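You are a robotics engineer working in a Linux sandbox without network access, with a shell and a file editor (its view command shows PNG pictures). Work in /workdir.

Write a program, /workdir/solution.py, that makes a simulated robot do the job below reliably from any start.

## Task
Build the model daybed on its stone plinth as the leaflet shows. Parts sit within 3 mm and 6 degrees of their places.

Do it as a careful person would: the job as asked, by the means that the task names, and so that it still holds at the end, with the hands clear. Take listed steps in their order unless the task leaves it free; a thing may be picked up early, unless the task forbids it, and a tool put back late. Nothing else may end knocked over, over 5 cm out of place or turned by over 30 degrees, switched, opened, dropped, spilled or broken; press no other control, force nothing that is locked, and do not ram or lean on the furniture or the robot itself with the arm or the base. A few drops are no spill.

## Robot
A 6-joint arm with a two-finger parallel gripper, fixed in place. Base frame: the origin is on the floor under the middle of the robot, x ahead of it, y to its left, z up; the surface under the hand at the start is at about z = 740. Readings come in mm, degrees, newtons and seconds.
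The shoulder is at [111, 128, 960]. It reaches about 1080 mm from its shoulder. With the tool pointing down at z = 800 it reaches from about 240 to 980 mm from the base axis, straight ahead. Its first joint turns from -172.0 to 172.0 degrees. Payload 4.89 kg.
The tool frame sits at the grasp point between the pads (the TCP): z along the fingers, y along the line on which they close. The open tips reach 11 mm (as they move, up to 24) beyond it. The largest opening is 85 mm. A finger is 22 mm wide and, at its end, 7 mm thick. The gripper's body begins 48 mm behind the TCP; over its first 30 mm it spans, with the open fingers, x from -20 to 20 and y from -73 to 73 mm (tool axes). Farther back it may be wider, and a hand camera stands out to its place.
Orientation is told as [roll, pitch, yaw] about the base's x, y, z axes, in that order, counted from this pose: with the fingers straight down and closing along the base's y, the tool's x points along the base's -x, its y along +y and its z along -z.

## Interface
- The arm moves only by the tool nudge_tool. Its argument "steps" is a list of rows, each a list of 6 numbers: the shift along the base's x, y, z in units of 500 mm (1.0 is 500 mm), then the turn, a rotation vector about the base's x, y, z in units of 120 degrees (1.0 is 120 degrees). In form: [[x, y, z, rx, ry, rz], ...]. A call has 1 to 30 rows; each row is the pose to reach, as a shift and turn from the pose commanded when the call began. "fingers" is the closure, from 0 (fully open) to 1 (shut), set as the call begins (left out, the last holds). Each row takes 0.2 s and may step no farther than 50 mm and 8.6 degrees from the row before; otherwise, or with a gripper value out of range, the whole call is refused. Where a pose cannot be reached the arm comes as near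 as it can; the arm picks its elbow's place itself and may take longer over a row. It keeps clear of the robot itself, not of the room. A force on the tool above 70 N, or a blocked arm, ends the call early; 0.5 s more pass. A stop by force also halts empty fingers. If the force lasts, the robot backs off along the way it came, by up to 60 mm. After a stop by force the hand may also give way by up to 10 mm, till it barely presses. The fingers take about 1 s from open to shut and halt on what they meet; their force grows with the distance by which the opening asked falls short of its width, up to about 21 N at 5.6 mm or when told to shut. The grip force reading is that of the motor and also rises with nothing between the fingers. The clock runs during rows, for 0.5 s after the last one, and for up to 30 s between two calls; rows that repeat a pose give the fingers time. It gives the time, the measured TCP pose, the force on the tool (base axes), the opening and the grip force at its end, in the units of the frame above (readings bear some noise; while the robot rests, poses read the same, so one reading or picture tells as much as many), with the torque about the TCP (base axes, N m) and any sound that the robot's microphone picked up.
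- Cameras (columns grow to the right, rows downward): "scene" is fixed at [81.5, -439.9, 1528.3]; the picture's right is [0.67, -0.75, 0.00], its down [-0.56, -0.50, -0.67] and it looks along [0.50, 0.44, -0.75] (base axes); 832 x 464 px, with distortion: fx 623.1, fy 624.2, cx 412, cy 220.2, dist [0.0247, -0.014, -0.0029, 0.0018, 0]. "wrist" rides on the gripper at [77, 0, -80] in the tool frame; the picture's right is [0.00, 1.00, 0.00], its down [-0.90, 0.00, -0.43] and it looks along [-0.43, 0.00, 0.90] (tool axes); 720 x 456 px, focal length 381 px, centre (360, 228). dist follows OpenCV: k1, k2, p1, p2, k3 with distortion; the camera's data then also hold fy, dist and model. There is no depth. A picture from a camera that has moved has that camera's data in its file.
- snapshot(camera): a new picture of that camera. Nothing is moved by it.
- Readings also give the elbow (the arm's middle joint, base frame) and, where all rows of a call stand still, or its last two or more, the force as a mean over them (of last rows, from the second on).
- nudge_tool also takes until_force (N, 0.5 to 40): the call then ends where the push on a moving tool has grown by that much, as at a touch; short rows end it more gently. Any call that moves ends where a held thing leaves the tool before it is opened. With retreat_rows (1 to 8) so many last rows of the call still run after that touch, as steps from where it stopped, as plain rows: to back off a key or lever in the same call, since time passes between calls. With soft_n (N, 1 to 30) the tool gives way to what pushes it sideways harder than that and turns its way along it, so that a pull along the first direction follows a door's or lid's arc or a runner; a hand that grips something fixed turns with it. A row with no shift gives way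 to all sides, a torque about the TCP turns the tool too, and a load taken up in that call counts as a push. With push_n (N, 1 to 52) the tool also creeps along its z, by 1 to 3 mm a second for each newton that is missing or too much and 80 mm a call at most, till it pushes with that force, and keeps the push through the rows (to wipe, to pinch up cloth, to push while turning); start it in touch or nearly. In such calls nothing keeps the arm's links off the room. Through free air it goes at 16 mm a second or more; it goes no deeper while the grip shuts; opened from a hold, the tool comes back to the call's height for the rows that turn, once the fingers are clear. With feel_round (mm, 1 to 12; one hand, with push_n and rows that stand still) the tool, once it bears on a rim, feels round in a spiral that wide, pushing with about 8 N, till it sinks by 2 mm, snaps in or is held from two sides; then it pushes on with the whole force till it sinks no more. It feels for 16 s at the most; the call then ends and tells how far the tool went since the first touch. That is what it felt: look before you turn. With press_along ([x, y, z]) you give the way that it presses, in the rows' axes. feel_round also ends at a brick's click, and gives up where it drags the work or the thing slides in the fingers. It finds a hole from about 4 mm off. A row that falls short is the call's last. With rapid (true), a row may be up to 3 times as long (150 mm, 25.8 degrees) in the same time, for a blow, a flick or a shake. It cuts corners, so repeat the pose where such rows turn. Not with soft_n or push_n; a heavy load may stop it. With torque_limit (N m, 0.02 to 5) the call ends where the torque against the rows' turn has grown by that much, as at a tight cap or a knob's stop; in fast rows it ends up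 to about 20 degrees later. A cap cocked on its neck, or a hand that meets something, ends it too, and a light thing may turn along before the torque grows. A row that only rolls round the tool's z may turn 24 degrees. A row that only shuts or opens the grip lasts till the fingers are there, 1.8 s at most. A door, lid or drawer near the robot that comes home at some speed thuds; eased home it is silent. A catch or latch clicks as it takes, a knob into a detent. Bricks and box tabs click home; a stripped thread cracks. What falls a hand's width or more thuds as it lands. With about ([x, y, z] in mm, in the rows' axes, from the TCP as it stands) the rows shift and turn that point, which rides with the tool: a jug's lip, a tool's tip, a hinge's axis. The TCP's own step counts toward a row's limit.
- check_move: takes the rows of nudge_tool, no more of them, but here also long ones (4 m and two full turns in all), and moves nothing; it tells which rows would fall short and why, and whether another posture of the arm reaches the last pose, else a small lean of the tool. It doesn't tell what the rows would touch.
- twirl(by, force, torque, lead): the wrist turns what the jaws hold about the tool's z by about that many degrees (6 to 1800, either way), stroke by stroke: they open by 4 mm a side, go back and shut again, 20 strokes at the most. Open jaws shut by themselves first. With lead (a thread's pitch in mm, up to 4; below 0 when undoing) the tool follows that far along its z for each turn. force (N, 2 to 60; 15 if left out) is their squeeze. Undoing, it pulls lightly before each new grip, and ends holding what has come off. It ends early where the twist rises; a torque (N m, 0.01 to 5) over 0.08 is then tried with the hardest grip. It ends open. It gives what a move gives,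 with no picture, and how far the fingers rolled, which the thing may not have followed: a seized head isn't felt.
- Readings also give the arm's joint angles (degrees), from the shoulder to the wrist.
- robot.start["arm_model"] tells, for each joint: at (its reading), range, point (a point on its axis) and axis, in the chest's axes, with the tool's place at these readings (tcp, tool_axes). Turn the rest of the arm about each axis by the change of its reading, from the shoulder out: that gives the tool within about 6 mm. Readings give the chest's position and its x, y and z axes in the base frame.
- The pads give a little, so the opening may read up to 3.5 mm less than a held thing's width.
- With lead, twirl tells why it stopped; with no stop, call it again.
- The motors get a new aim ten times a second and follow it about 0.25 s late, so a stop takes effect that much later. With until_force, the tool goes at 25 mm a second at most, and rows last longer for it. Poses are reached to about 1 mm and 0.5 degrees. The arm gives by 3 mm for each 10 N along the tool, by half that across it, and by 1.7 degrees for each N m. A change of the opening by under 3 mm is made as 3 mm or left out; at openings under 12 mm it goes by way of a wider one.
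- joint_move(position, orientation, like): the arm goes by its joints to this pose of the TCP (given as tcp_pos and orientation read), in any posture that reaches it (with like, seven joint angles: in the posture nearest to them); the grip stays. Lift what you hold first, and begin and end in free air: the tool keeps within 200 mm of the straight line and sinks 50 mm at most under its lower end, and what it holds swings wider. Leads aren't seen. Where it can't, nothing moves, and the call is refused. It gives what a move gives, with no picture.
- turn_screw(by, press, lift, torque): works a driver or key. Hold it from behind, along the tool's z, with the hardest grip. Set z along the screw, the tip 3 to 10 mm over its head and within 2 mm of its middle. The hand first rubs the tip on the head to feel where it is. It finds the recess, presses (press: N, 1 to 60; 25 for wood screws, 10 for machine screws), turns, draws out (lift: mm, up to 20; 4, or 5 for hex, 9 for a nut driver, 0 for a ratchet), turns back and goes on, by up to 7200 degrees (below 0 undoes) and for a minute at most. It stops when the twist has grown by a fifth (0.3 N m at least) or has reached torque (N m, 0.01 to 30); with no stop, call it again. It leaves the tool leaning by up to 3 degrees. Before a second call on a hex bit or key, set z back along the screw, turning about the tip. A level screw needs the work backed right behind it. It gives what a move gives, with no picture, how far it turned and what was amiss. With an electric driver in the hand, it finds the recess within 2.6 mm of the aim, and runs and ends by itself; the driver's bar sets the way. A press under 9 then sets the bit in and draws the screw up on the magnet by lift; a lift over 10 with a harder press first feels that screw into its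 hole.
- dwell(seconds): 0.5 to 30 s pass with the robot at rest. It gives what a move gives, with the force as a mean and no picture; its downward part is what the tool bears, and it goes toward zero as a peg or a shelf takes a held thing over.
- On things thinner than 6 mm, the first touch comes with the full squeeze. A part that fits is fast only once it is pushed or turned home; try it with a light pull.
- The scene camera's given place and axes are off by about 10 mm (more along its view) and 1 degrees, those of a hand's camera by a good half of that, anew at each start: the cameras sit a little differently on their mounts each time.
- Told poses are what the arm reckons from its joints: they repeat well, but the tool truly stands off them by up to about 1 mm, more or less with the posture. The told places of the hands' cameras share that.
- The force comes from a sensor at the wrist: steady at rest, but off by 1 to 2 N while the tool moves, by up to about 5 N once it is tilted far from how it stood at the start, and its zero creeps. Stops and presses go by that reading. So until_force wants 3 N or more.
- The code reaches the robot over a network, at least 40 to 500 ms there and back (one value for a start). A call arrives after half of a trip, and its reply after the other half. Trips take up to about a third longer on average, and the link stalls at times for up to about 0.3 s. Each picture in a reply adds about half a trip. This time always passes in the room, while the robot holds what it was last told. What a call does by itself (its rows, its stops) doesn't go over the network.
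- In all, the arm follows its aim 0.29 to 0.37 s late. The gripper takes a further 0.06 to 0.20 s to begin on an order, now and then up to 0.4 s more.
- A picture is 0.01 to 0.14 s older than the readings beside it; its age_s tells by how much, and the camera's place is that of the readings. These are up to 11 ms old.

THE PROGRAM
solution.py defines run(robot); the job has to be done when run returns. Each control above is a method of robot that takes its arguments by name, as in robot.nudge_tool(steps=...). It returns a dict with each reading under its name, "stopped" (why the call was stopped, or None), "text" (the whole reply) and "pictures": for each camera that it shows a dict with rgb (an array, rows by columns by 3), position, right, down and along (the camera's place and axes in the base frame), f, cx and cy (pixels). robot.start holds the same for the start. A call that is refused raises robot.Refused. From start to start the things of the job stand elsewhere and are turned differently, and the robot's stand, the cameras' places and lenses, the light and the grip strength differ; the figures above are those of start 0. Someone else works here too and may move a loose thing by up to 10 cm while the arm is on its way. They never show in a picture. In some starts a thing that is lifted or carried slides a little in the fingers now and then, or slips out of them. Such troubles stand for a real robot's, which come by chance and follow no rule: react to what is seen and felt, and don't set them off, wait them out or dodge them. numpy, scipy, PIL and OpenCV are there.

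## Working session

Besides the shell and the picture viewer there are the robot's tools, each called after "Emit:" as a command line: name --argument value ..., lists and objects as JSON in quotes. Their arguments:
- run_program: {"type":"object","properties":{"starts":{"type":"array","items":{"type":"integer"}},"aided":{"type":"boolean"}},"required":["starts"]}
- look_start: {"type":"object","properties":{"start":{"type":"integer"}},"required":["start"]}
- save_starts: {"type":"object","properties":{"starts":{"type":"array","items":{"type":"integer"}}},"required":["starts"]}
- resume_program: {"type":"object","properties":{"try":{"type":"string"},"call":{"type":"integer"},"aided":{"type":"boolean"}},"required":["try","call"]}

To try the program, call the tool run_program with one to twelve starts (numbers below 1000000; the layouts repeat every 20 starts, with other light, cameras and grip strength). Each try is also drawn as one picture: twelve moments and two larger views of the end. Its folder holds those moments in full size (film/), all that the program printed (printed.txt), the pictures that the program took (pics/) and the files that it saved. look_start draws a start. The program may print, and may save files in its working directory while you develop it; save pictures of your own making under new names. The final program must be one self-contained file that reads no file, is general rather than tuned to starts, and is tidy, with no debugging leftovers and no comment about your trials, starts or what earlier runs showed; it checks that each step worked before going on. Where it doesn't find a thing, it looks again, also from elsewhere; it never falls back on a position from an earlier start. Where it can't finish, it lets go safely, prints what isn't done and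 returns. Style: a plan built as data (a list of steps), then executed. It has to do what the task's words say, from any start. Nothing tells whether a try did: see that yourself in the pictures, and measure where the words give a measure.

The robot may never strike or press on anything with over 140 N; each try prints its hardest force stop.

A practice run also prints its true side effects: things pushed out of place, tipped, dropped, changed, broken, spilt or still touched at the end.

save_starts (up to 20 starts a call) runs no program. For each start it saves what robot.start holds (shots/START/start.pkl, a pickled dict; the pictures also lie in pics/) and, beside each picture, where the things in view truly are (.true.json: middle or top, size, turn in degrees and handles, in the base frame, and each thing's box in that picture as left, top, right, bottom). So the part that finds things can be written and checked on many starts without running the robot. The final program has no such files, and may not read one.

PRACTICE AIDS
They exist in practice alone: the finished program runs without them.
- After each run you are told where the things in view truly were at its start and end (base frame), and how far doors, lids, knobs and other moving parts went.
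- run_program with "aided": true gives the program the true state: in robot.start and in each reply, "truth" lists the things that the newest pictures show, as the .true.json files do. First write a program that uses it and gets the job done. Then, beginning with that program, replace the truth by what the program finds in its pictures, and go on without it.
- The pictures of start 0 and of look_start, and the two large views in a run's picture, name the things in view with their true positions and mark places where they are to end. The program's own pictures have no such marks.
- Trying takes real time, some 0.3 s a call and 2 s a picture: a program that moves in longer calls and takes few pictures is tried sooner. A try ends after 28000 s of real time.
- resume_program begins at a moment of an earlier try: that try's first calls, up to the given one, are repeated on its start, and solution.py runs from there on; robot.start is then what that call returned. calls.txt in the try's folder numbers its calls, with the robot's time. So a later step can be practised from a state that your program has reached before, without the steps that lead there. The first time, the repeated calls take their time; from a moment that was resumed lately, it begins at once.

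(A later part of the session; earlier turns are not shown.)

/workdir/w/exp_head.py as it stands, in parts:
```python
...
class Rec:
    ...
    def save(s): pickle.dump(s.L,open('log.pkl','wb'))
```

View /workdir/w/a.png

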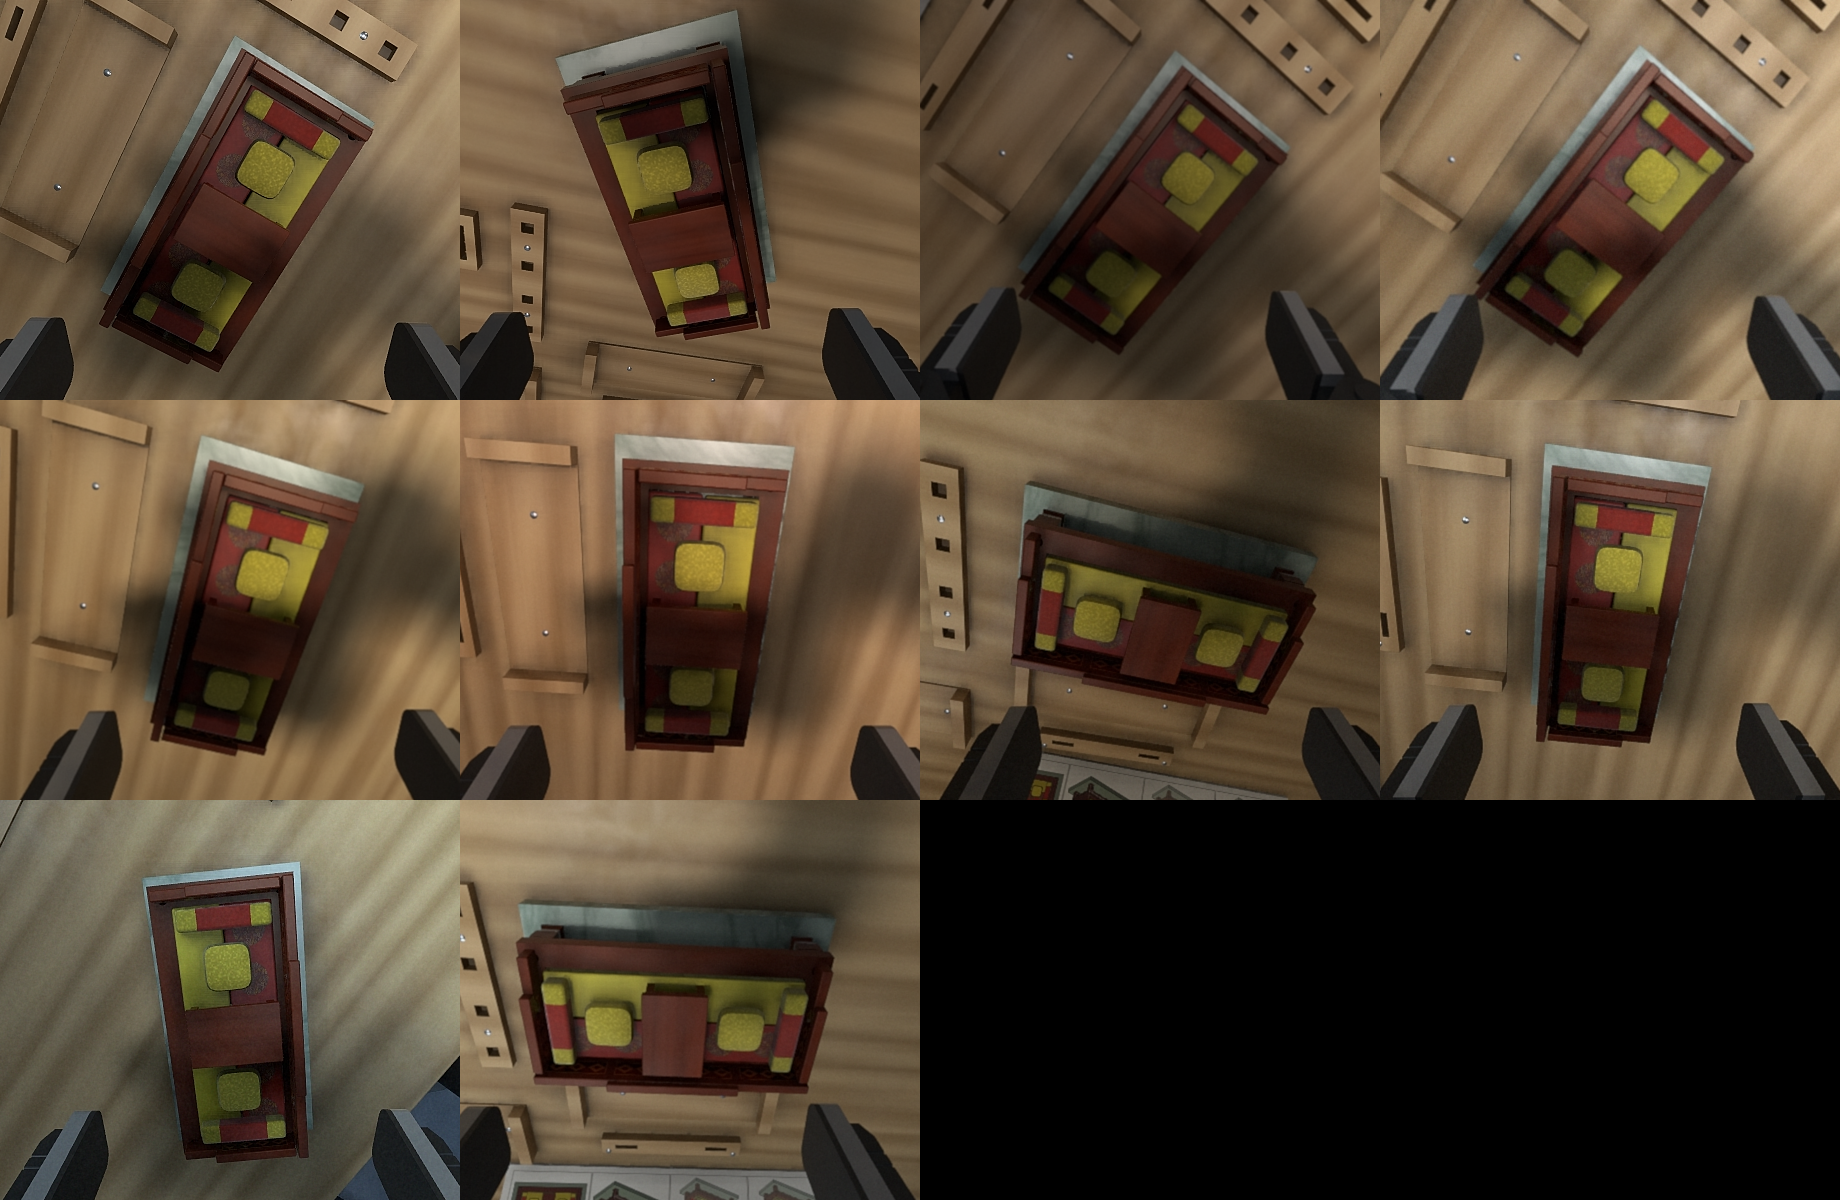

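Emit:
run_program --starts '[270,271,272,273,274,275,276,277,278,279]'

```text
start 270: the program ran to its end; ended at 992 s after 495 calls; force stops 0; side effects: none; picture: runs/080_start270/film.png
truly, at the start (base frame, mm): stone plinth middle [518.0, 143.0, 748.0], turned 178.0 degrees; model leg middle [569.0, -282.0, 770.0], turned 113.0 degrees; model leg middle [718.0, -76.0, 770.0], turned -57.0 degrees; model leg middle [536.0, 22.0, 770.0], turned 143.0 degrees; model leg middle [795.0, -138.0, 773.0], turned 68.0 degrees; short apron middle [764.0, -269.0, 751.0], turned -13.0 degrees; long apron middle [700.0, 83.0, 756.0], turned -90.0 degrees; short apron middle [732.0, -177.0, 751.0], turned -80.0 degrees; long apron middle [750.0, 83.0, 756.0], turned -90.0 degrees; seat frame middle [659.0, 289.0, 746.0], turned 1.0 degrees; yellow model pad middle [715.0, 412.0, 746.0], turned -5.0 degrees; red model pad middle [464.0, 374.0, 746.0], turned 82.0 degrees; model backrest middle [805.0, 83.0, 764.0], turned -90.0 degrees; model armrest middle [555.0, -166.0, 760.0], turned 0.0 degrees; model armrest middle [555.0, -212.0, 760.0], turned 0.0 degrees; model bolster middle [390.0, -2.0, 747.0], turned -103.0 degrees
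truly, at the end (base frame, mm): stone plinth middle [518.0, 143.0, 748.0], turned 178.0 degrees; model leg middle [416.0, 192.0, 776.0], turned -91.0 degrees; model leg middle [413.0, 102.0, 776.0], turned -2.0 degrees; model leg middle [621.0, 95.0, 776.0], turned -92.0 degrees; long apron middle [517.0, 98.0, 785.0], turned -2.0 degrees; seat frame middle [518.0, 144.0, 802.0], turned 178.0 degrees; yellow model pad middle [520.0, 164.0, 810.0], turned -2.0 degrees; red model pad middle [518.0, 126.0, 810.0], turned -2.0 degrees; model backrest middle [517.0, 97.0, 820.0], turned -2.0 degrees; model armrest middle [624.0, 146.0, 816.0], turned -92.0 degrees; model armrest middle [412.0, 152.0, 816.0], turned -92.0 degrees; model bolster middle [432.0, 147.0, 823.0], turned 178.0 degrees; model cushion middle [569.0, 144.0, 823.0], turned -91.0 degrees; model bolster middle [604.0, 142.0, 823.0], turned -2.0 degrees; model cushion middle [468.0, 146.0, 823.0], turned -2.0 degrees; model table middle [518.0, 145.0, 828.0], turned -2.0 degrees
Trying again: the yellow pad is not in the fingers
Trying again: the bolster is not in the fingers
Trying again: the backrest is not in the fingers

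start 271: the program ran to its end; ended at 1235 s after 642 calls; force stops 0; side effects: none; picture: runs/080_start271/film.png
truly, at the start (base frame, mm): stone plinth middle [663.0, 35.0, 748.0], turned 17.0 degrees; model leg middle [864.0, -127.0, 770.0], turned -71.0 degrees; model leg middle [812.0, -228.0, 770.0], turned -146.0 degrees; model leg middle [994.0, -231.0, 770.0], turned -110.0 degrees; model leg middle [541.0, -136.0, 770.0], turned -103.0 degrees; short apron middle [872.0, -299.0, 751.0], turned -149.0 degrees; long apron middle [850.0, 33.0, 756.0], turned -90.0 degrees; short apron middle [1069.0, -281.0, 751.0], turned 7.0 degrees; long apron middle [900.0, 33.0, 756.0], turned -90.0 degrees; seat frame middle [751.0, 256.0, 746.0], turned -6.0 degrees; yellow model pad middle [721.0, 366.0, 746.0], turned 0.0 degrees; red model pad middle [668.0, 427.0, 746.0], turned -1.0 degrees; model backrest middle [955.0, 33.0, 764.0], turned -90.0 degrees; model armrest middle [705.0, -216.0, 760.0], turned 0.0 degrees; model armrest middle [705.0, -262.0, 760.0], turned 0.0 degrees; model bolster middle [597.0, -193.0, 747.0], turned 3.0 degrees
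truly, at the end (base frame, mm): stone plinth middle [663.0, 35.0, 748.0], turned 17.0 degrees; model leg middle [776.0, 22.0, 776.0], turned -73.0 degrees; model leg middle [551.0, 48.0, 776.0], turned 17.0 degrees; model leg middle [577.0, -38.0, 776.0], turned -73.0 degrees; short apron middle [563.0, 4.0, 785.0], turned -73.0 degrees; long apron middle [676.0, -9.0, 785.0], turned 17.0 degrees; seat frame middle [663.0, 34.0, 802.0], turned 17.0 degrees; yellow model pad middle [669.0, 16.0, 810.0], turned 17.0 degrees; red model pad middle [659.0, 52.0, 810.0], turned 17.0 degrees; model backrest middle [650.0, 79.0, 820.0], turned -163.0 degrees; model armrest middle [766.0, 60.0, 816.0], turned 107.0 degrees; model armrest middle [563.0, -1.0, 816.0], turned 107.0 degrees; model bolster middle [581.0, 11.0, 823.0], turned 17.0 degrees; model cushion middle [711.0, 49.0, 823.0], turned 107.0 degrees; model bolster middle [745.0, 61.0, 823.0], turned 17.0 degrees; model cushion middle [617.0, 21.0, 823.0], turned 106.0 degrees
Trying again: the short apron is not in the fingers
Trying again: the seat frame is not in the fingers
Trying again: no seat frame is to be seen
Trying again: no seat frame is to be seen
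Trying again: the cushion is not in the fingers

start 272: the program ran to its end; ended at 1074 s after 496 calls; force stops 0; side effects: none; picture: runs/080_start272/film.png
truly, at the start (base frame, mm): stone plinth middle [646.0, 180.0, 748.0], turned -91.0 degrees; model leg middle [771.0, -88.0, 770.0], turned 142.0 degrees; model leg middle [518.0, 201.0, 770.0], turned 101.0 degrees; model leg middle [857.0, 41.0, 770.0], turned -105.0 degrees; model leg middle [801.0, -208.0, 770.0], turned 168.0 degrees; short apron middle [958.0, -109.0, 751.0], turned 95.0 degrees; long apron middle [750.0, 183.0, 756.0], turned -90.0 degrees; short apron middle [865.0, -42.0, 761.0], turned -90.0 degrees; long apron middle [800.0, 183.0, 756.0], turned -90.0 degrees; seat frame middle [661.0, 404.0, 746.0], turned -1.0 degrees; yellow model pad middle [741.0, 527.0, 746.0], turned 176.0 degrees; red model pad middle [436.0, 469.0, 746.0], turned -40.0 degrees; model backrest middle [855.0, 183.0, 764.0], turned -90.0 degrees; model armrest middle [605.0, -66.0, 760.0], turned 0.0 degrees; model armrest middle [605.0, -112.0, 760.0], turned 0.0 degrees; model bolster middle [440.0, -128.0, 747.0], turned 176.0 degrees
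truly, at the end (base frame, mm): stone plinth middle [646.0, 180.0, 748.0], turned -91.0 degrees; model leg middle [602.0, 284.0, 776.0], turned -90.0 degrees; model leg middle [690.0, 75.0, 776.0], turned -1.0 degrees; model leg middle [600.0, 76.0, 776.0], turned -91.0 degrees; short apron middle [646.0, 75.0, 785.0], turned 180.0 degrees; long apron middle [692.0, 180.0, 785.0], turned 89.0 degrees; seat frame middle [646.0, 180.0, 802.0], turned -90.0 degrees; yellow model pad middle [626.0, 180.0, 810.0], turned 90.0 degrees; red model pad middle [664.0, 180.0, 810.0], turned -90.0 degrees; model backrest middle [693.0, 179.0, 820.0], turned -91.0 degrees; model armrest middle [640.0, 74.0, 816.0], turned 0.0 degrees; model armrest middle [642.0, 286.0, 816.0], turned 0.0 degrees; model bolster middle [645.0, 94.0, 823.0], turned -90.0 degrees; model cushion middle [646.0, 230.0, 823.0], turned 90.0 degrees; model bolster middle [646.0, 266.0, 823.0], turned 90.0 degrees; model cushion middle [647.0, 131.0, 823.0], turned -90.0 degrees
Trying again: the seat frame is not in the fingers

start 273: the program ran to its end; ended at 1235 s after 566 calls; force stops 0; side effects: none; picture: runs/080_start273/film.png
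truly, at the start (base frame, mm): stone plinth middle [441.0, -386.0, 748.0], turned -2.0 degrees; model leg middle [373.0, -817.0, 770.0], turned 132.0 degrees; model leg middle [467.0, -715.0, 749.0], turned -146.0 degrees; model leg middle [175.0, -543.0, 770.0], turned 13.0 degrees; model leg middle [253.0, -450.0, 770.0], turned -70.0 degrees; short apron middle [347.0, -735.0, 751.0], turned -141.0 degrees; long apron middle [589.0, -542.0, 756.0], turned -135.0 degrees; short apron middle [511.0, -783.0, 761.0], turned -135.0 degrees; long apron middle [624.0, -578.0, 756.0], turned -135.0 degrees; seat frame middle [690.0, -324.0, 746.0], turned -41.0 degrees; yellow model pad middle [737.0, -217.0, 746.0], turned -47.0 degrees; red model pad middle [855.0, -249.0, 746.0], turned -48.0 degrees; model backrest middle [663.0, -617.0, 764.0], turned -135.0 degrees; model armrest middle [310.0, -616.0, 760.0], turned -45.0 degrees; model armrest middle [278.0, -648.0, 760.0], turned -45.0 degrees; model bolster middle [537.0, -886.0, 747.0], turned -162.0 degrees
truly, at the end (base frame, mm): stone plinth middle [441.0, -386.0, 748.0], turned -2.0 degrees; model leg middle [338.0, -337.0, 776.0], turned -3.0 degrees; model leg middle [335.0, -427.0, 776.0], turned -2.0 degrees; short apron middle [336.0, -383.0, 785.0], turned -92.0 degrees; seat frame middle [441.0, -386.0, 802.0], turned -2.0 degrees; yellow model pad middle [441.0, -406.0, 810.0], turned -2.0 degrees; red model pad middle [441.0, -368.0, 810.0], turned -2.0 degrees; model backrest middle [443.0, -340.0, 820.0], turned -2.0 degrees; model armrest middle [546.0, -395.0, 816.0], turned 88.0 degrees; model armrest middle [335.0, -388.0, 816.0], turned 88.0 degrees; model bolster middle [527.0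, -389.0, 823.0], turned 178.0 degrees; model cushion middle [491.0, -388.0, 823.0], turned -92.0 degrees; model bolster middle [355.0, -383.0, 823.0], turned 178.0 degrees; model cushion middle [390.0, -384.0, 823.0], turned 88.0 degrees; model table middle [440.0, -386.0, 828.0], turned -2.0 degrees
Trying again: the fingers met something over the short apron
Trying again: the seat frame is not in the fingers
Trying again: the seat frame is not in the fingers

start 274: the program ran to its end; ended at 902 s after 522 calls; force stops 0; side effects: none; picture: runs/080_start274/film.png
truly, at the start (base frame, mm): stone plinth middle [633.0, 52.0, 748.0], turned -90.0 degrees; model leg middle [926.0, -234.0, 770.0], turned 118.0 degrees; model leg middle [650.0, -109.0, 770.0], turned 4.0 degrees; model leg middle [417.0, -38.0, 770.0], turned 29.0 degrees; model leg middle [694.0, -333.0, 770.0], turned 172.0 degrees; short apron middle [815.0, -192.0, 761.0], turned -90.0 degrees; long apron middle [836.0, 273.0, 751.0], turned -106.0 degrees; short apron middle [912.0, -284.0, 751.0], turned -165.0 degrees; long apron middle [800.0, 33.0, 756.0], turned -90.0 degrees; seat frame middle [644.0, 258.0, 746.0], turned 0.0 degrees; yellow model pad middle [661.0, 374.0, 746.0], turned -1.0 degrees; red model pad middle [612.0, 438.0, 746.0], turned 3.0 degrees; model backrest middle [855.0, 33.0, 764.0], turned -90.0 degrees; model armrest middle [605.0, -216.0, 760.0], turned 0.0 degrees; model armrest middle [605.0, -262.0, 760.0], turned 0.0 degrees; model bolster middle [702.0, -233.0, 747.0], turned -131.0 degrees
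truly, at the end (base frame, mm): stone plinth middle [633.0, 52.0, 748.0], turned -90.0 degrees; model leg middle [679.0, -52.0, 776.0], turned 91.0 degrees; model leg middle [587.0, 156.0, 776.0], turned 1.0 degrees; model leg middle [589.0, -52.0, 776.0], turned -180.0 degrees; long apron middle [679.0, 53.0, 785.0], turned -90.0 degrees; short apron middle [634.0, -52.0, 785.0], turned -179.0 degrees; seat frame middle [634.0, 52.0, 802.0], turned -90.0 degrees; yellow model pad middle [614.0, 51.0, 810.0], turned -90.0 degrees; red model pad middle [652.0, 52.0, 810.0], turned -89.0 degrees; model backrest middle [681.0, 52.0, 820.0], turned -90.0 degrees; model armrest middle [628.0, 158.0, 816.0], turned 0.0 degrees; model armrest middle [630.0, -54.0, 816.0], turned 0.0 degrees; model bolster middle [634.0, -35.0, 823.0], turned -90.0 degrees; model cushion middle [634.0, 2.0, 823.0], turned -179.0 degrees; model bolster middle [634.0, 137.0, 823.0], turned -89.0 degrees; model cushion middle [634.0, 102.0, 823.0], turned 0.0 degrees
Trying again: the red pad is not in the fingers
Trying again: the bolster is not in the fingers
Trying again: the armrest is not in the fingers

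start 275: the program ran to its end; ended at 902 s after 492 calls; force stops 0; side effects: none; picture: runs/080_start275/film.png
truly, at the start (base frame, mm): stone plinth middle [612.0, 182.0, 748.0], turned -175.0 degrees; model leg middle [570.0, 325.0, 770.0], turned 172.0 degrees; model leg middle [708.0, 51.0, 770.0], turned -180.0 degrees; model leg middle [799.0, -116.0, 770.0], turned 47.0 degrees; model leg middle [827.0, -76.0, 770.0], turned 110.0 degrees; short apron middle [865.0, -42.0, 761.0], turned -90.0 degrees; long apron middle [800.0, 183.0, 756.0], turned -90.0 degrees; short apron middle [915.0, -42.0, 761.0], turned -90.0 degrees; long apron middle [850.0, 183.0, 756.0], turned -90.0 degrees; seat frame middle [722.0, 377.0, 746.0], turned 4.0 degrees; yellow model pad middle [681.0, 525.0, 746.0], turned 2.0 degrees; red model pad middle [663.0, 595.0, 746.0], turned -4.0 degrees; model backrest middle [905.0, 183.0, 764.0], turned -90.0 degrees; model armrest middle [655.0, -66.0, 760.0], turned 0.0 degrees; model armrest middle [655.0, -112.0, 760.0], turned 0.0 degrees; model bolster middle [514.0, 39.0, 747.0], turned 7.0 degrees
truly, at the end (base frame, mm): stone plinth middle [612.0, 182.0, 748.0], turned -175.0 degrees; model leg middle [505.0, 217.0, 776.0], turned -85.0 degrees; model leg middle [720.0, 146.0, 776.0], turned -85.0 degrees; model leg middle [513.0, 128.0, 776.0], turned 5.0 degrees; long apron middle [617.0, 136.0, 785.0], turned 5.0 degrees; short apron middle [509.0, 172.0, 785.0], turned -85.0 degrees; seat frame middle [613.0, 182.0, 802.0], turned -175.0 degrees; yellow model pad middle [612.0, 201.0, 810.0], turned 5.0 degrees; red model pad middle [615.0, 164.0, 810.0], turned 6.0 degrees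; model backrest middle [618.0, 135.0, 820.0], turned -175.0 degrees; model armrest middle [507.0, 177.0, 816.0], turned -85.0 degrees; model armrest middle [718.0, 196.0, 816.0], turned -85.0 degrees; model bolster middle [528.0, 174.0, 823.0], turned -175.0 degrees; model cushion middle [663.0, 186.0, 823.0], turned -174.0 degrees; model bolster middle [699.0, 190.0, 823.0], turned -175.0 degrees; model cushion middle [563.0, 177.0, 823.0], turned 95.0 degrees

start 276: the program ran to its end; ended at 944 s after 498 calls; force stops 0; side effects: none; picture: runs/080_start276/film.png
truly, at the start (base frame, mm): stone plinth middle [572.0, 163.0, 748.0], turned -92.0 degrees; model leg middle [412.0, -49.0, 770.0], turned 130.0 degrees; model leg middle [419.0, -181.0, 770.0], turned 111.0 degrees; model leg middle [721.0, -65.0, 770.0], turned -44.0 degrees; model leg middle [441.0, 221.0, 770.0], turned 39.0 degrees; short apron middle [939.0, -97.0, 751.0], turned 3.0 degrees; long apron middle [700.0, 183.0, 756.0], turned -90.0 degrees; short apron middle [815.0, -183.0, 751.0], turned 18.0 degrees; long apron middle [750.0, 183.0, 756.0], turned -90.0 degrees; seat frame middle [509.0, 454.0, 746.0], turned 170.0 degrees; yellow model pad middle [796.0, 492.0, 746.0], turned 177.0 degrees; red model pad middle [631.0, 583.0, 746.0], turned -1.0 degrees; model backrest middle [805.0, 183.0, 764.0], turned -90.0 degrees; model armrest middle [555.0, -66.0, 760.0], turned 0.0 degrees; model armrest middle [555.0, -112.0, 760.0], turned 0.0 degrees; model bolster middle [664.0, -115.0, 747.0], turned 85.0 degrees
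truly, at the end (base frame, mm): stone plinth middle [572.0, 163.0, 748.0], turned -92.0 degrees; model leg middle [531.0, 269.0, 776.0], turned 178.0 degrees; model leg middle [614.0, 57.0, 776.0], turned -92.0 degrees; model leg middle [523.0, 61.0, 776.0], turned 88.0 degrees; short apron middle [568.0, 59.0, 785.0], turned 178.0 degrees; long apron middle [618.0, 161.0, 785.0], turned 88.0 degrees; long apron middle [527.0, 165.0, 785.0], turned 88.0 degrees; seat frame middle [572.0, 163.0, 802.0], turned -92.0 degrees; yellow model pad middle [553.0, 164.0, 810.0], turned -92.0 degrees; red model pad middle [590.0, 162.0, 810.0], turned -92.0 degrees; model backrest middle [619.0, 162.0, 820.0], turned -92.0 degrees; model armrest middle [563.0, 57.0, 816.0], turned -2.0 degrees; model armrest middle [571.0, 269.0, 816.0], turned -2.0 degrees; model bolster middle [575.0, 249.0, 823.0], turned 88.0 degrees; model cushion middle [570.0, 114.0, 823.0], turned -3.0 degrees; model bolster middle [569.0, 77.0, 823.0], turned -92.0 degrees
Trying again: the short apron is not in the fingers

start 277: the program ran to its end; ended at 1105 s after 535 calls; force stops 0; side effects: none; picture: runs/080_start277/film.png
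truly, at the start (base frame, mm): stone plinth middle [733.0, 27.0, 748.0], turned -88.0 degrees; model leg middle [868.0, -151.0, 770.0], turned 19.0 degrees; model leg middle [599.0, 65.0, 770.0], turned 21.0 degrees; model leg middle [819.0, -256.0, 770.0], turned -97.0 degrees; model leg middle [801.0, -208.0, 770.0], turned 77.0 degrees; short apron middle [807.0, -323.0, 751.0], turned -38.0 degrees; long apron middle [850.0, 33.0, 756.0], turned -90.0 degrees; short apron middle [930.0, -319.0, 751.0], turned 127.0 degrees; long apron middle [900.0, 33.0, 756.0], turned -90.0 degrees; seat frame middle [715.0, 249.0, 746.0], turned -7.0 degrees; yellow model pad middle [742.0, 367.0, 746.0], turned -179.0 degrees; red model pad middle [694.0, 439.0, 746.0], turned 7.0 degrees; model backrest middle [955.0, 33.0, 764.0], turned -90.0 degrees; model armrest middle [705.0, -216.0, 760.0], turned 0.0 degrees; model armrest middle [705.0, -262.0, 760.0], turned 0.0 degrees; model bolster middle [614.0, -48.0, 747.0], turned -177.0 degrees
truly, at the end (base frame, mm): stone plinth middle [733.0, 27.0, 748.0], turned -88.0 degrees; model leg middle [780.0, -75.0, 776.0], turned 2.0 degrees; model leg middle [690.0, -78.0, 776.0], turned -178.0 degrees; model leg middle [685.0, 130.0, 776.0], turned -178.0 degrees; short apron middle [735.0, -76.0, 785.0], turned -179.0 degrees; seat frame middle [732.0, 28.0, 802.0], turned -88.0 degrees; yellow model pad middle [713.0, 28.0, 810.0], turned -88.0 degrees; red model pad middle [750.0, 29.0, 810.0], turned 92.0 degrees; model backrest middle [779.0, 30.0, 820.0], turned -88.0 degrees; model armrest middle [730.0, -78.0, 816.0], turned 2.0 degrees; model armrest middle [723.0, 134.0, 816.0], turned 2.0 degrees; model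 bolster middle [735.0, -58.0, 823.0], turned -88.0 degrees; model cushion middle [731.0, 78.0, 823.0], turned 1.0 degrees; model bolster middle [729.0, 115.0, 823.0], turned 92.0 degrees; model cushion middle [734.0, -22.0, 823.0], turned 92.0 degrees; model table middle [732.0, 28.0, 828.0], turned 92.0 degrees
Trying again: the yellow pad is not in the fingers
Trying again: the yellow pad is not in the fingers
Trying again: the red pad is not in the fingers

start 278: the program ran to its end; ended at 881 s after 504 calls; force stops 0; side effects: none; picture: runs/080_start278/film.png
truly, at the start (base frame, mm): stone plinth middle [467.0, -364.0, 748.0], turned -64.0 degrees; model leg middle [312.0, -587.0, 764.0], turned -35.0 degrees; model leg middle [494.0, -801.0, 773.0], turned -30.0 degrees; model leg middle [297.0, -733.0, 770.0], turned 55.0 degrees; model leg middle [249.0, -503.0, 770.0], turned 32.0 degrees; short apron middle [476.0, -747.0, 761.0], turned -135.0 degrees; long apron middle [589.0, -542.0, 756.0], turned -135.0 degrees; short apron middle [183.0, -736.0, 751.0], turned -33.0 degrees; long apron middle [624.0, -578.0, 756.0], turned -135.0 degrees; seat frame middle [684.0, -320.0, 746.0], turned -43.0 degrees; yellow model pad middle [738.0, -217.0, 746.0], turned -46.0 degrees; red model pad middle [801.0, -178.0, 746.0], turned -43.0 degrees; model backrest middle [663.0, -617.0, 764.0], turned -135.0 degrees; model armrest middle [310.0, -616.0, 760.0], turned -45.0 degrees; model armrest middle [278.0, -648.0, 760.0], turned -45.0 degrees; model bolster middle [353.0, -803.0, 747.0], turned 72.0 degrees
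truly, at the end (base frame, mm): stone plinth middle [467.0, -365.0, 748.0], turned -64.0 degrees; model leg middle [472.0, -478.0, 776.0], turned -154.0 degrees; model leg middle [381.0, -291.0, 776.0], turned -154.0 degrees; short apron middle [421.0, -270.0, 785.0], turned -154.0 degrees; long apron middle [426.0, -385.0, 785.0], turned -64.0 degrees; seat frame middle [467.0, -365.0, 802.0], turned -64.0 degrees; yellow model pad middle [450.0, -374.0, 810.0], turned -64.0 degrees; red model pad middle [484.0, -357.0, 810.0], turned -64.0 degrees; model backrest middle [509.0, -344.0, 820.0], turned -64.0 degrees; model armrest middle [509.0, -462.0, 816.0], turned 26.0 degrees; model armrest middle [415.0, -272.0, 816.0], turned 26.0 degrees; model bolster middle [505.0, -443.0, 823.0], turned 116.0 degrees; model cushion middle [445.0, -320.0, 823.0], turned 116.0 degrees; model bolster middle [429.0, -289.0, 823.0], turned -64.0 degrees; model cushion middle [488.0, -410.0, 823.0], turned 116.0 degrees; model table middle [467.0, -365.0, 828.0], turned -64.0 degrees

start 279: the program ran to its end; ended at 934 s after 503 calls; force stops 0; side effects: none; picture: runs/080_start279/film.png
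truly, at the start (base frame, mm): stone plinth middle [628.0, 35.0, 748.0], turned -90.0 degrees; model leg middle [524.0, 99.0, 770.0], turned 155.0 degrees; model leg middle [684.0, -232.0, 770.0], turned -123.0 degrees; model leg middle [508.0, -297.0, 770.0], turned 20.0 degrees; model leg middle [512.0, -83.0, 770.0], turned -43.0 degrees; short apron middle [682.0, -345.0, 751.0], turned -6.0 degrees; long apron middle [750.0, 33.0, 756.0], turned -90.0 degrees; short apron middle [865.0, -192.0, 761.0], turned -90.0 degrees; long apron middle [800.0, 33.0, 756.0], turned -90.0 degrees; seat frame middle [555.0, 302.0, 746.0], turned 176.0 degrees; yellow model pad middle [797.0, 284.0, 746.0], turned 116.0 degrees; red model pad middle [610.0, 428.0, 746.0], turned 11.0 degrees; model backrest middle [855.0, 33.0, 764.0], turned -90.0 degrees; model armrest middle [605.0, -216.0, 760.0], turned 0.0 degrees; model armrest middle [605.0, -262.0, 760.0], turned 0.0 degrees; model bolster middle [881.0, -324.0, 747.0], turned -112.0 degrees
truly, at the end (base frame, mm): stone plinth middle [628.0, 35.0, 748.0], turned -90.0 degrees; model leg middle [583.0, 139.0, 776.0], turned 1.0 degrees; model leg middle [674.0, -69.0, 776.0], turned 0.0 degrees; model leg middle [584.0, -69.0, 776.0], turned 0.0 degrees; short apron middle [629.0, -69.0, 785.0], turned 0.0 degrees; long apron middle [674.0, 35.0, 785.0], turned -90.0 degrees; seat frame middle [628.0, 35.0, 802.0], turned -89.0 degrees; yellow model pad middle [609.0, 34.0, 810.0], turned 91.0 degrees; red model pad middle [647.0, 35.0, 810.0], turned -89.0 degrees; model backrest middle [676.0, 36.0, 820.0], turned 90.0 degrees; model armrest middle [622.0, 141.0, 816.0], turned 0.0 degrees; model armrest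 middle [624.0, -71.0, 816.0], turned 0.0 degrees; model bolster middle [629.0, -52.0, 823.0], turned -89.0 degrees; model cushion middle [627.0, 85.0, 823.0], turned 91.0 degrees; model bolster middle [627.0, 120.0, 823.0], turned -89.0 degrees; model cushion middle [630.0, -14.0, 823.0], turned 1.0 degrees
Trying again: the seat frame is not in the fingers
Trying again: the fingers met something over the seat frame
```

```bash
cd /workdir && cat w/ends.py
```

```text
import re,sys,numpy as np
PL={'model leg':([(a*104,b*45) for a in(1,-1) for b in(1,-1)],776,90,0),
'short apron':([(104,0),(-104,0)],785,180,90),'long apron':([(0,45),(0,-45)],785,180,0),
'seat frame':([(0,0)],802,360,0),'yellow model pad':([(0,-19)],810,180,0),'red model pad':([(0,19)],810,180,0),
'model backrest':([(0,47)],820,180,0),'model armrest':([(106,-5),(-106,-5)],816,360,90),
'model bolster':([(86,0),(-86,0)],823,180,0),'model cushion':([(50,0),(-50,0)],823,90,0),'model table':([(0,0)],828,180,0)}
for l in open(sys.argv[1]):
    n,l=l.split(' ',1)
    it=[(m[1].strip(),np.array(eval(m[2])),float(m[3])) for m in re.finditer(r'([a-z ]+) middle (\[.*?\]), turned (\S+) deg',l)]
    _,p0,a0=it[0]; c,s=np.cos(np.radians(a0)),np.sin(np.radians(a0))
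    out=[]
    for k,p,a in it[1:]:
        d=p-p0; q=np.array([c*d[0]+s*d[1],-s*d[0]+c*d[1]]); pts,z,sym,off=PL[k]
        e=min(np.linalg.norm([*(q-np.array(t)),p[2]-z]) for t in pts); da=(a-a0-off+sym/2)%sym-sym/2
        out.append((e,abs(da),k))
    w=max(out); t=max(out,key=lambda x:x[1])
    print(n,len(out),'worst %.1f mm (%s); worst turn %.0f (%s)'%(w[0],w[2],t[1],t[2]))
```

```bash
cd /workdir && cat > w/e80.txt <<'E'
270 stone plinth middle [518.0, 143.0, 748.0], turned 178.0 degrees; model leg middle [416.0, 192.0, 776.0], turned -91.0 degrees; model leg middle [413.0, 102.0, 776.0], turned -2.0 degrees; model leg middle [621.0, 95.0, 776.0], turned -92.0 degrees; long apron middle [517.0, 98.0, 785.0], turned -2.0 degrees; seat frame middle [518.0, 144.0, 802.0], turned 178.0 degrees; yellow model pad middle [520.0, 164.0, 810.0], turned -2.0 degrees; red model pad middle [518.0, 126.0, 810.0], turned -2.0 degrees; model backrest middle [517.0, 97.0, 820.0], turned -2.0 degrees; model armrest middle [624.0, 146.0, 816.0], turned -92.0 degrees; model armrest middle [412.0, 152.0, 816.0], turned -92.0 degrees; model bolster middle [432.0, 147.0, 823.0], turned 178.0 degrees; model cushion middle [569.0, 144.0, 823.0], turned -91.0 degrees; model bolster middle [604.0, 142.0, 823.0], turned -2.0 degrees; model cushion middle [468.0, 146.0, 823.0], turned -2.0 degrees; model table middle [518.0, 145.0, 828.0], turned -2.0 degrees
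271 stone plinth middle [663.0, 35.0, 748.0], turned 17.0 degrees; model leg middle [776.0, 22.0, 776.0], turned -73.0 degrees; model leg middle [551.0, 48.0, 776.0], turned 17.0 degrees; model leg middle [577.0, -38.0, 776.0], turned -73.0 degrees; short apron middle [563.0, 4.0, 785.0], turned -73.0 degrees; long apron middle [676.0, -9.0, 785.0], turned 17.0 degrees; seat frame middle [663.0, 34.0, 802.0], turned 17.0 degrees; yellow model pad middle [669.0, 16.0, 810.0], turned 17.0 degrees; red model pad middle [659.0, 52.0, 810.0], turned 17.0 degrees; model backrest middle [650.0, 79.0, 820.0], turned -163.0 degrees; model armrest middle [766.0, 60.0, 816.0], turned 107.0 degrees; model armrest middle [563.0, -1.0, 816.0], turned 107.0 degrees; model bolster middle [581.0, 11.0, 823.0], turned 17.0 degrees; model cushion middle [711.0, 49.0, 823.0], turned 107.0 degrees; model bolster middle [745.0, 61.0, 823.0], turned 17.0 degrees; model cushion middle [617.0, 21.0, 823.0], turned 106.0 degrees
272 stone plinth middle [646.0, 180.0, 748.0], turned -91.0 degrees; model leg middle [602.0, 284.0, 776.0], turned -90.0 degrees; model leg middle [690.0, 75.0, 776.0], turned -1.0 degrees; model leg middle [600.0, 76.0, 776.0], turned -91.0 degrees; short apron middle [646.0, 75.0, 785.0], turned 180.0 degrees; long apron middle [692.0, 180.0, 785.0], turned 89.0 degrees; seat frame middle [646.0, 180.0, 802.0], turned -90.0 degrees; yellow model pad middle [626.0, 180.0, 810.0], turned 90.0 degrees; red model pad middle [664.0, 180.0, 810.0], turned -90.0 degrees; model backrest middle [693.0, 179.0, 820.0], turned -91.0 degrees; model armrest middle [640.0, 74.0, 816.0], turned 0.0 degrees; model armrest middle [642.0, 286.0, 816.0], turned 0.0 degrees; model bolster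 middle [645.0, 94.0, 823.0], turned -90.0 degrees; model cushion middle [646.0, 230.0, 823.0], turned 90.0 degrees; model bolster middle [646.0, 266.0, 823.0], turned 90.0 degrees; model cushion middle [647.0, 131.0, 823.0], turned -90.0 degrees
273 stone plinth middle [441.0, -386.0, 748.0], turned -2.0 degrees; model leg middle [338.0, -337.0, 776.0], turned -3.0 degrees; model leg middle [335.0, -427.0, 776.0], turned -2.0 degrees; short apron middle [336.0, -383.0, 785.0], turned -92.0 degrees; seat frame middle [441.0, -386.0, 802.0], turned -2.0 degrees; yellow model pad middle [441.0, -406.0, 810.0], turned -2.0 degrees; red model pad middle [441.0, -368.0, 810.0], turned -2.0 degrees; model backrest middle [443.0, -340.0, 820.0], turned -2.0 degrees; model armrest middle [546.0, -395.0, 816.0], turned 88.0 degrees; model armrest middle [335.0, -388.0, 816.0], turned 88.0 degrees; model bolster middle [527.0, -389.0, 823.0], turned 178.0 degrees; model cushion middle [491.0, -388.0, 823.0], turned -92.0 degrees; model bolster middle [355.0, -383.0, 823.0], turned 178.0 degrees; model cushion middle [390.0, -384.0, 823.0], turned 88.0 degrees; model table middle [440.0, -386.0, 828.0], turned -2.0 degrees
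274 stone plinth middle [633.0, 52.0, 748.0], turned -90.0 degrees; model leg middle [679.0, -52.0, 776.0], turned 91.0 degrees; model leg middle [587.0, 156.0, 776.0], turned 1.0 degrees; model leg middle [589.0, -52.0, 776.0], turned -180.0 degrees; long apron middle [679.0, 53.0, 785.0], turned -90.0 degrees; short apron middle [634.0, -52.0, 785.0], turned -179.0 degrees; seat frame middle [634.0, 52.0, 802.0], turned -90.0 degrees; yellow model pad middle [614.0, 51.0, 810.0], turned -90.0 degrees; red model pad middle [652.0, 52.0, 810.0], turned -89.0 degrees; model backrest middle [681.0, 52.0, 820.0], turned -90.0 degrees; model armrest middle [628.0, 158.0, 816.0], turned 0.0 degrees; model armrest middle [630.0, -54.0, 816.0], turned 0.0 degrees; model bolster middle [634.0, -35.0, 823.0], turned -90.0 degrees; model cushion middle [634.0, 2.0, 823.0], turned -179.0 degrees; model bolster middle [634.0, 137.0, 823.0], turned -89.0 degrees; model cushion middle [634.0, 102.0, 823.0], turned 0.0 degrees
275 stone plinth middle [612.0, 182.0, 748.0], turned -175.0 degrees; model leg middle [505.0, 217.0, 776.0], turned -85.0 degrees; model leg middle [720.0, 146.0, 776.0], turned -85.0 degrees; model leg middle [513.0, 128.0, 776.0], turned 5.0 degrees; long apron middle [617.0, 136.0, 785.0], turned 5.0 degrees; short apron middle [509.0, 172.0, 785.0], turned -85.0 degrees; seat frame middle [613.0, 182.0, 802.0], turned -175.0 degrees; yellow model pad middle [612.0, 201.0, 810.0], turned 5.0 degrees; red model pad middle [615.0, 164.0, 810.0], turned 6.0 degrees; model backrest middle [618.0, 135.0, 820.0], turned -175.0 degrees; model armrest middle [507.0, 177.0, 816.0], turned -85.0 degrees; model armrest middle [718.0, 196.0, 816.0], turned -85.0 degrees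; model bolster middle [528.0, 174.0, 823.0], turned -175.0 degrees; model cushion middle [663.0, 186.0, 823.0], turned -174.0 degrees; model bolster middle [699.0, 190.0, 823.0], turned -175.0 degrees; model cushion middle [563.0, 177.0, 823.0], turned 95.0 degrees
276 stone plinth middle [572.0, 163.0, 748.0], turned -92.0 degrees; model leg middle [531.0, 269.0, 776.0], turned 178.0 degrees; model leg middle [614.0, 57.0, 776.0], turned -92.0 degrees; model leg middle [523.0, 61.0, 776.0], turned 88.0 degrees; short apron middle [568.0, 59.0, 785.0], turned 178.0 degrees; long apron middle [618.0, 161.0, 785.0], turned 88.0 degrees; long apron middle [527.0, 165.0, 785.0], turned 88.0 degrees; seat frame middle [572.0, 163.0, 802.0], turned -92.0 degrees; yellow model pad middle [553.0, 164.0, 810.0], turned -92.0 degrees; red model pad middle [590.0, 162.0, 810.0], turned -92.0 degrees; model backrest middle [619.0, 162.0, 820.0], turned -92.0 degrees; model armrest middle [563.0, 57.0, 816.0], turned -2.0 degrees; model armrest middle [571.0, 269.0, 816.0], turned -2.0 degrees; model bolster middle [575.0, 249.0, 823.0], turned 88.0 degrees; model cushion middle [570.0, 114.0, 823.0], turned -3.0 degrees; model bolster middle [569.0, 77.0, 823.0], turned -92.0 degrees
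277 stone plinth middle [733.0, 27.0, 748.0], turned -88.0 degrees; model leg middle [780.0, -75.0, 776.0], turned 2.0 degrees; model leg middle [690.0, -78.0, 776.0], turned -178.0 degrees; model leg middle [685.0, 130.0, 776.0], turned -178.0 degrees; short apron middle [735.0, -76.0, 785.0], turned -179.0 degrees; seat frame middle [732.0, 28.0, 802.0], turned -88.0 degrees; yellow model pad middle [713.0, 28.0, 810.0], turned -88.0 degrees; red model pad middle [750.0, 29.0, 810.0], turned 92.0 degrees; model backrest middle [779.0, 30.0, 820.0], turned -88.0 degrees; model armrest middle [730.0, -78.0, 816.0], turned 2.0 degrees; model armrest middle [723.0, 134.0, 816.0], turned 2.0 degrees; model bolster middle [735.0, -58.0, 823.0], turned -88.0 degrees; model cushion middle [731.0, 78.0, 823.0], turned 1.0 degrees; model bolster middle [729.0, 115.0, 823.0], turned 92.0 degrees; model cushion middle [734.0, -22.0, 823.0], turned 92.0 degrees; model table middle [732.0, 28.0, 828.0], turned 92.0 degrees
278 stone plinth middle [467.0, -365.0, 748.0], turned -64.0 degrees; model leg middle [472.0, -478.0, 776.0], turned -154.0 degrees; model leg middle [381.0, -291.0, 776.0], turned -154.0 degrees; short apron middle [421.0, -270.0, 785.0], turned -154.0 degrees; long apron middle [426.0, -385.0, 785.0], turned -64.0 degrees; seat frame middle [467.0, -365.0, 802.0], turned -64.0 degrees; yellow model pad middle [450.0, -374.0, 810.0], turned -64.0 degrees; red model pad middle [484.0, -357.0, 810.0], turned -64.0 degrees; model backrest middle [509.0, -344.0, 820.0], turned -64.0 degrees; model armrest middle [509.0, -462.0, 816.0], turned 26.0 degrees; model armrest middle [415.0, -272.0, 816.0], turned 26.0 degrees; model bolster middle [505.0, -443.0, 823.0],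 turned 116.0 degrees; model cushion middle [445.0, -320.0, 823.0], turned 116.0 degrees; model bolster middle [429.0, -289.0, 823.0], turned -64.0 degrees; model cushion middle [488.0, -410.0, 823.0], turned 116.0 degrees; model table middle [467.0, -365.0, 828.0], turned -64.0 degrees
279 stone plinth middle [628.0, 35.0, 748.0], turned -90.0 degrees; model leg middle [583.0, 139.0, 776.0], turned 1.0 degrees; model leg middle [674.0, -69.0, 776.0], turned 0.0 degrees; model leg middle [584.0, -69.0, 776.0], turned 0.0 degrees; short apron middle [629.0, -69.0, 785.0], turned 0.0 degrees; long apron middle [674.0, 35.0, 785.0], turned -90.0 degrees; seat frame middle [628.0, 35.0, 802.0], turned -89.0 degrees; yellow model pad middle [609.0, 34.0, 810.0], turned 91.0 degrees; red model pad middle [647.0, 35.0, 810.0], turned -89.0 degrees; model backrest middle [676.0, 36.0, 820.0], turned 90.0 degrees; model armrest middle [622.0, 141.0, 816.0], turned 0.0 degrees; model armrest middle [624.0, -71.0, 816.0], turned 0.0 degrees; model bolster middle [629.0, -52.0, 823.0], turned -89.0 degrees; model cushion middle [627.0, 85.0, 823.0], turned 91.0 degrees; model bolster middle [627.0, 120.0, 823.0], turned -89.0 degrees; model cushion middle [630.0, -14.0, 823.0], turned 1.0 degrees
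E
python3 w/ends.py w/e80.txt
python3 - <<'E'
from PIL import Image
import glob
ims=[]
for s in range(270,280):
    ps=sorted(glob.glob(f'runs/080_start{s}/pics/*_wrist.png'),key=lambda p:int(p.split('/')[-1].split('_')[0]))
    w=Image.open(ps[-1]).convert('RGB')
    ims.append(w.crop((130,0,590,400)))
W,H=460,400
o=Image.new('RGB',(W*4,H*3))
for i,im in enumerate(ims): o.paste(im,((i%4)*W,(i//4)*H))
o.save('w/a.png')
E
for s in 270 271 272 273 274 275 276 277 278 279; do echo == $s; cat runs/080_start$s/printed.txt; echo; done
```

```text
270 15 worst 2.9 mm (model cushion); worst turn 1 (model leg)
271 15 worst 1.9 mm (red model pad); worst turn 1 (model cushion)
272 15 worst 2.1 mm (model cushion); worst turn 1 (model leg)
273 14 worst 1.2 mm (short apron); worst turn 1 (model leg)
274 15 worst 2.0 mm (model armrest); worst turn 1 (model leg)
275 15 worst 1.9 mm (model backrest); worst turn 1 (red model pad)
276 15 worst 1.1 mm (long apron); worst turn 1 (model cushion)
277 15 worst 2.4 mm (red model pad); worst turn 1 (short apron)
278 15 worst 1.6 mm (short apron); worst turn 0 (model leg)
279 15 worst 2.2 mm (model cushion); worst turn 1 (model leg)
== 270
Trying again: the yellow pad is not in the fingers
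Trying again: the bolster is not in the fingers
Trying again: the backrest is not in the fingers

== 271
Trying again: the short apron is not in the fingers
Trying again: the seat frame is not in the fingers
Trying again: no seat frame is to be seen
Trying again: no seat frame is to be seen
Trying again: the cushion is not in the fingers

== 272
Trying again: the seat frame is not in the fingers

== 273
Trying again: the fingers met something over the short apron
Trying again: the seat frame is not in the fingers
Trying again: the seat frame is not in the fingers

== 274
Trying again: the red pad is not in the fingers
Trying again: the bolster is not in the fingers
Trying again: the armrest is not in the fingers

== 275

== 276
Trying again: the short apron is not in the fingers

== 277
Trying again: the yellow pad is not in the fingers
Trying again: the yellow pad is not in the fingers
Trying again: the red pad is not in the fingers

== 278

== 279
Trying again: the seat frame is not in the fingers
Trying again: the fingers met something over the seat frame
```

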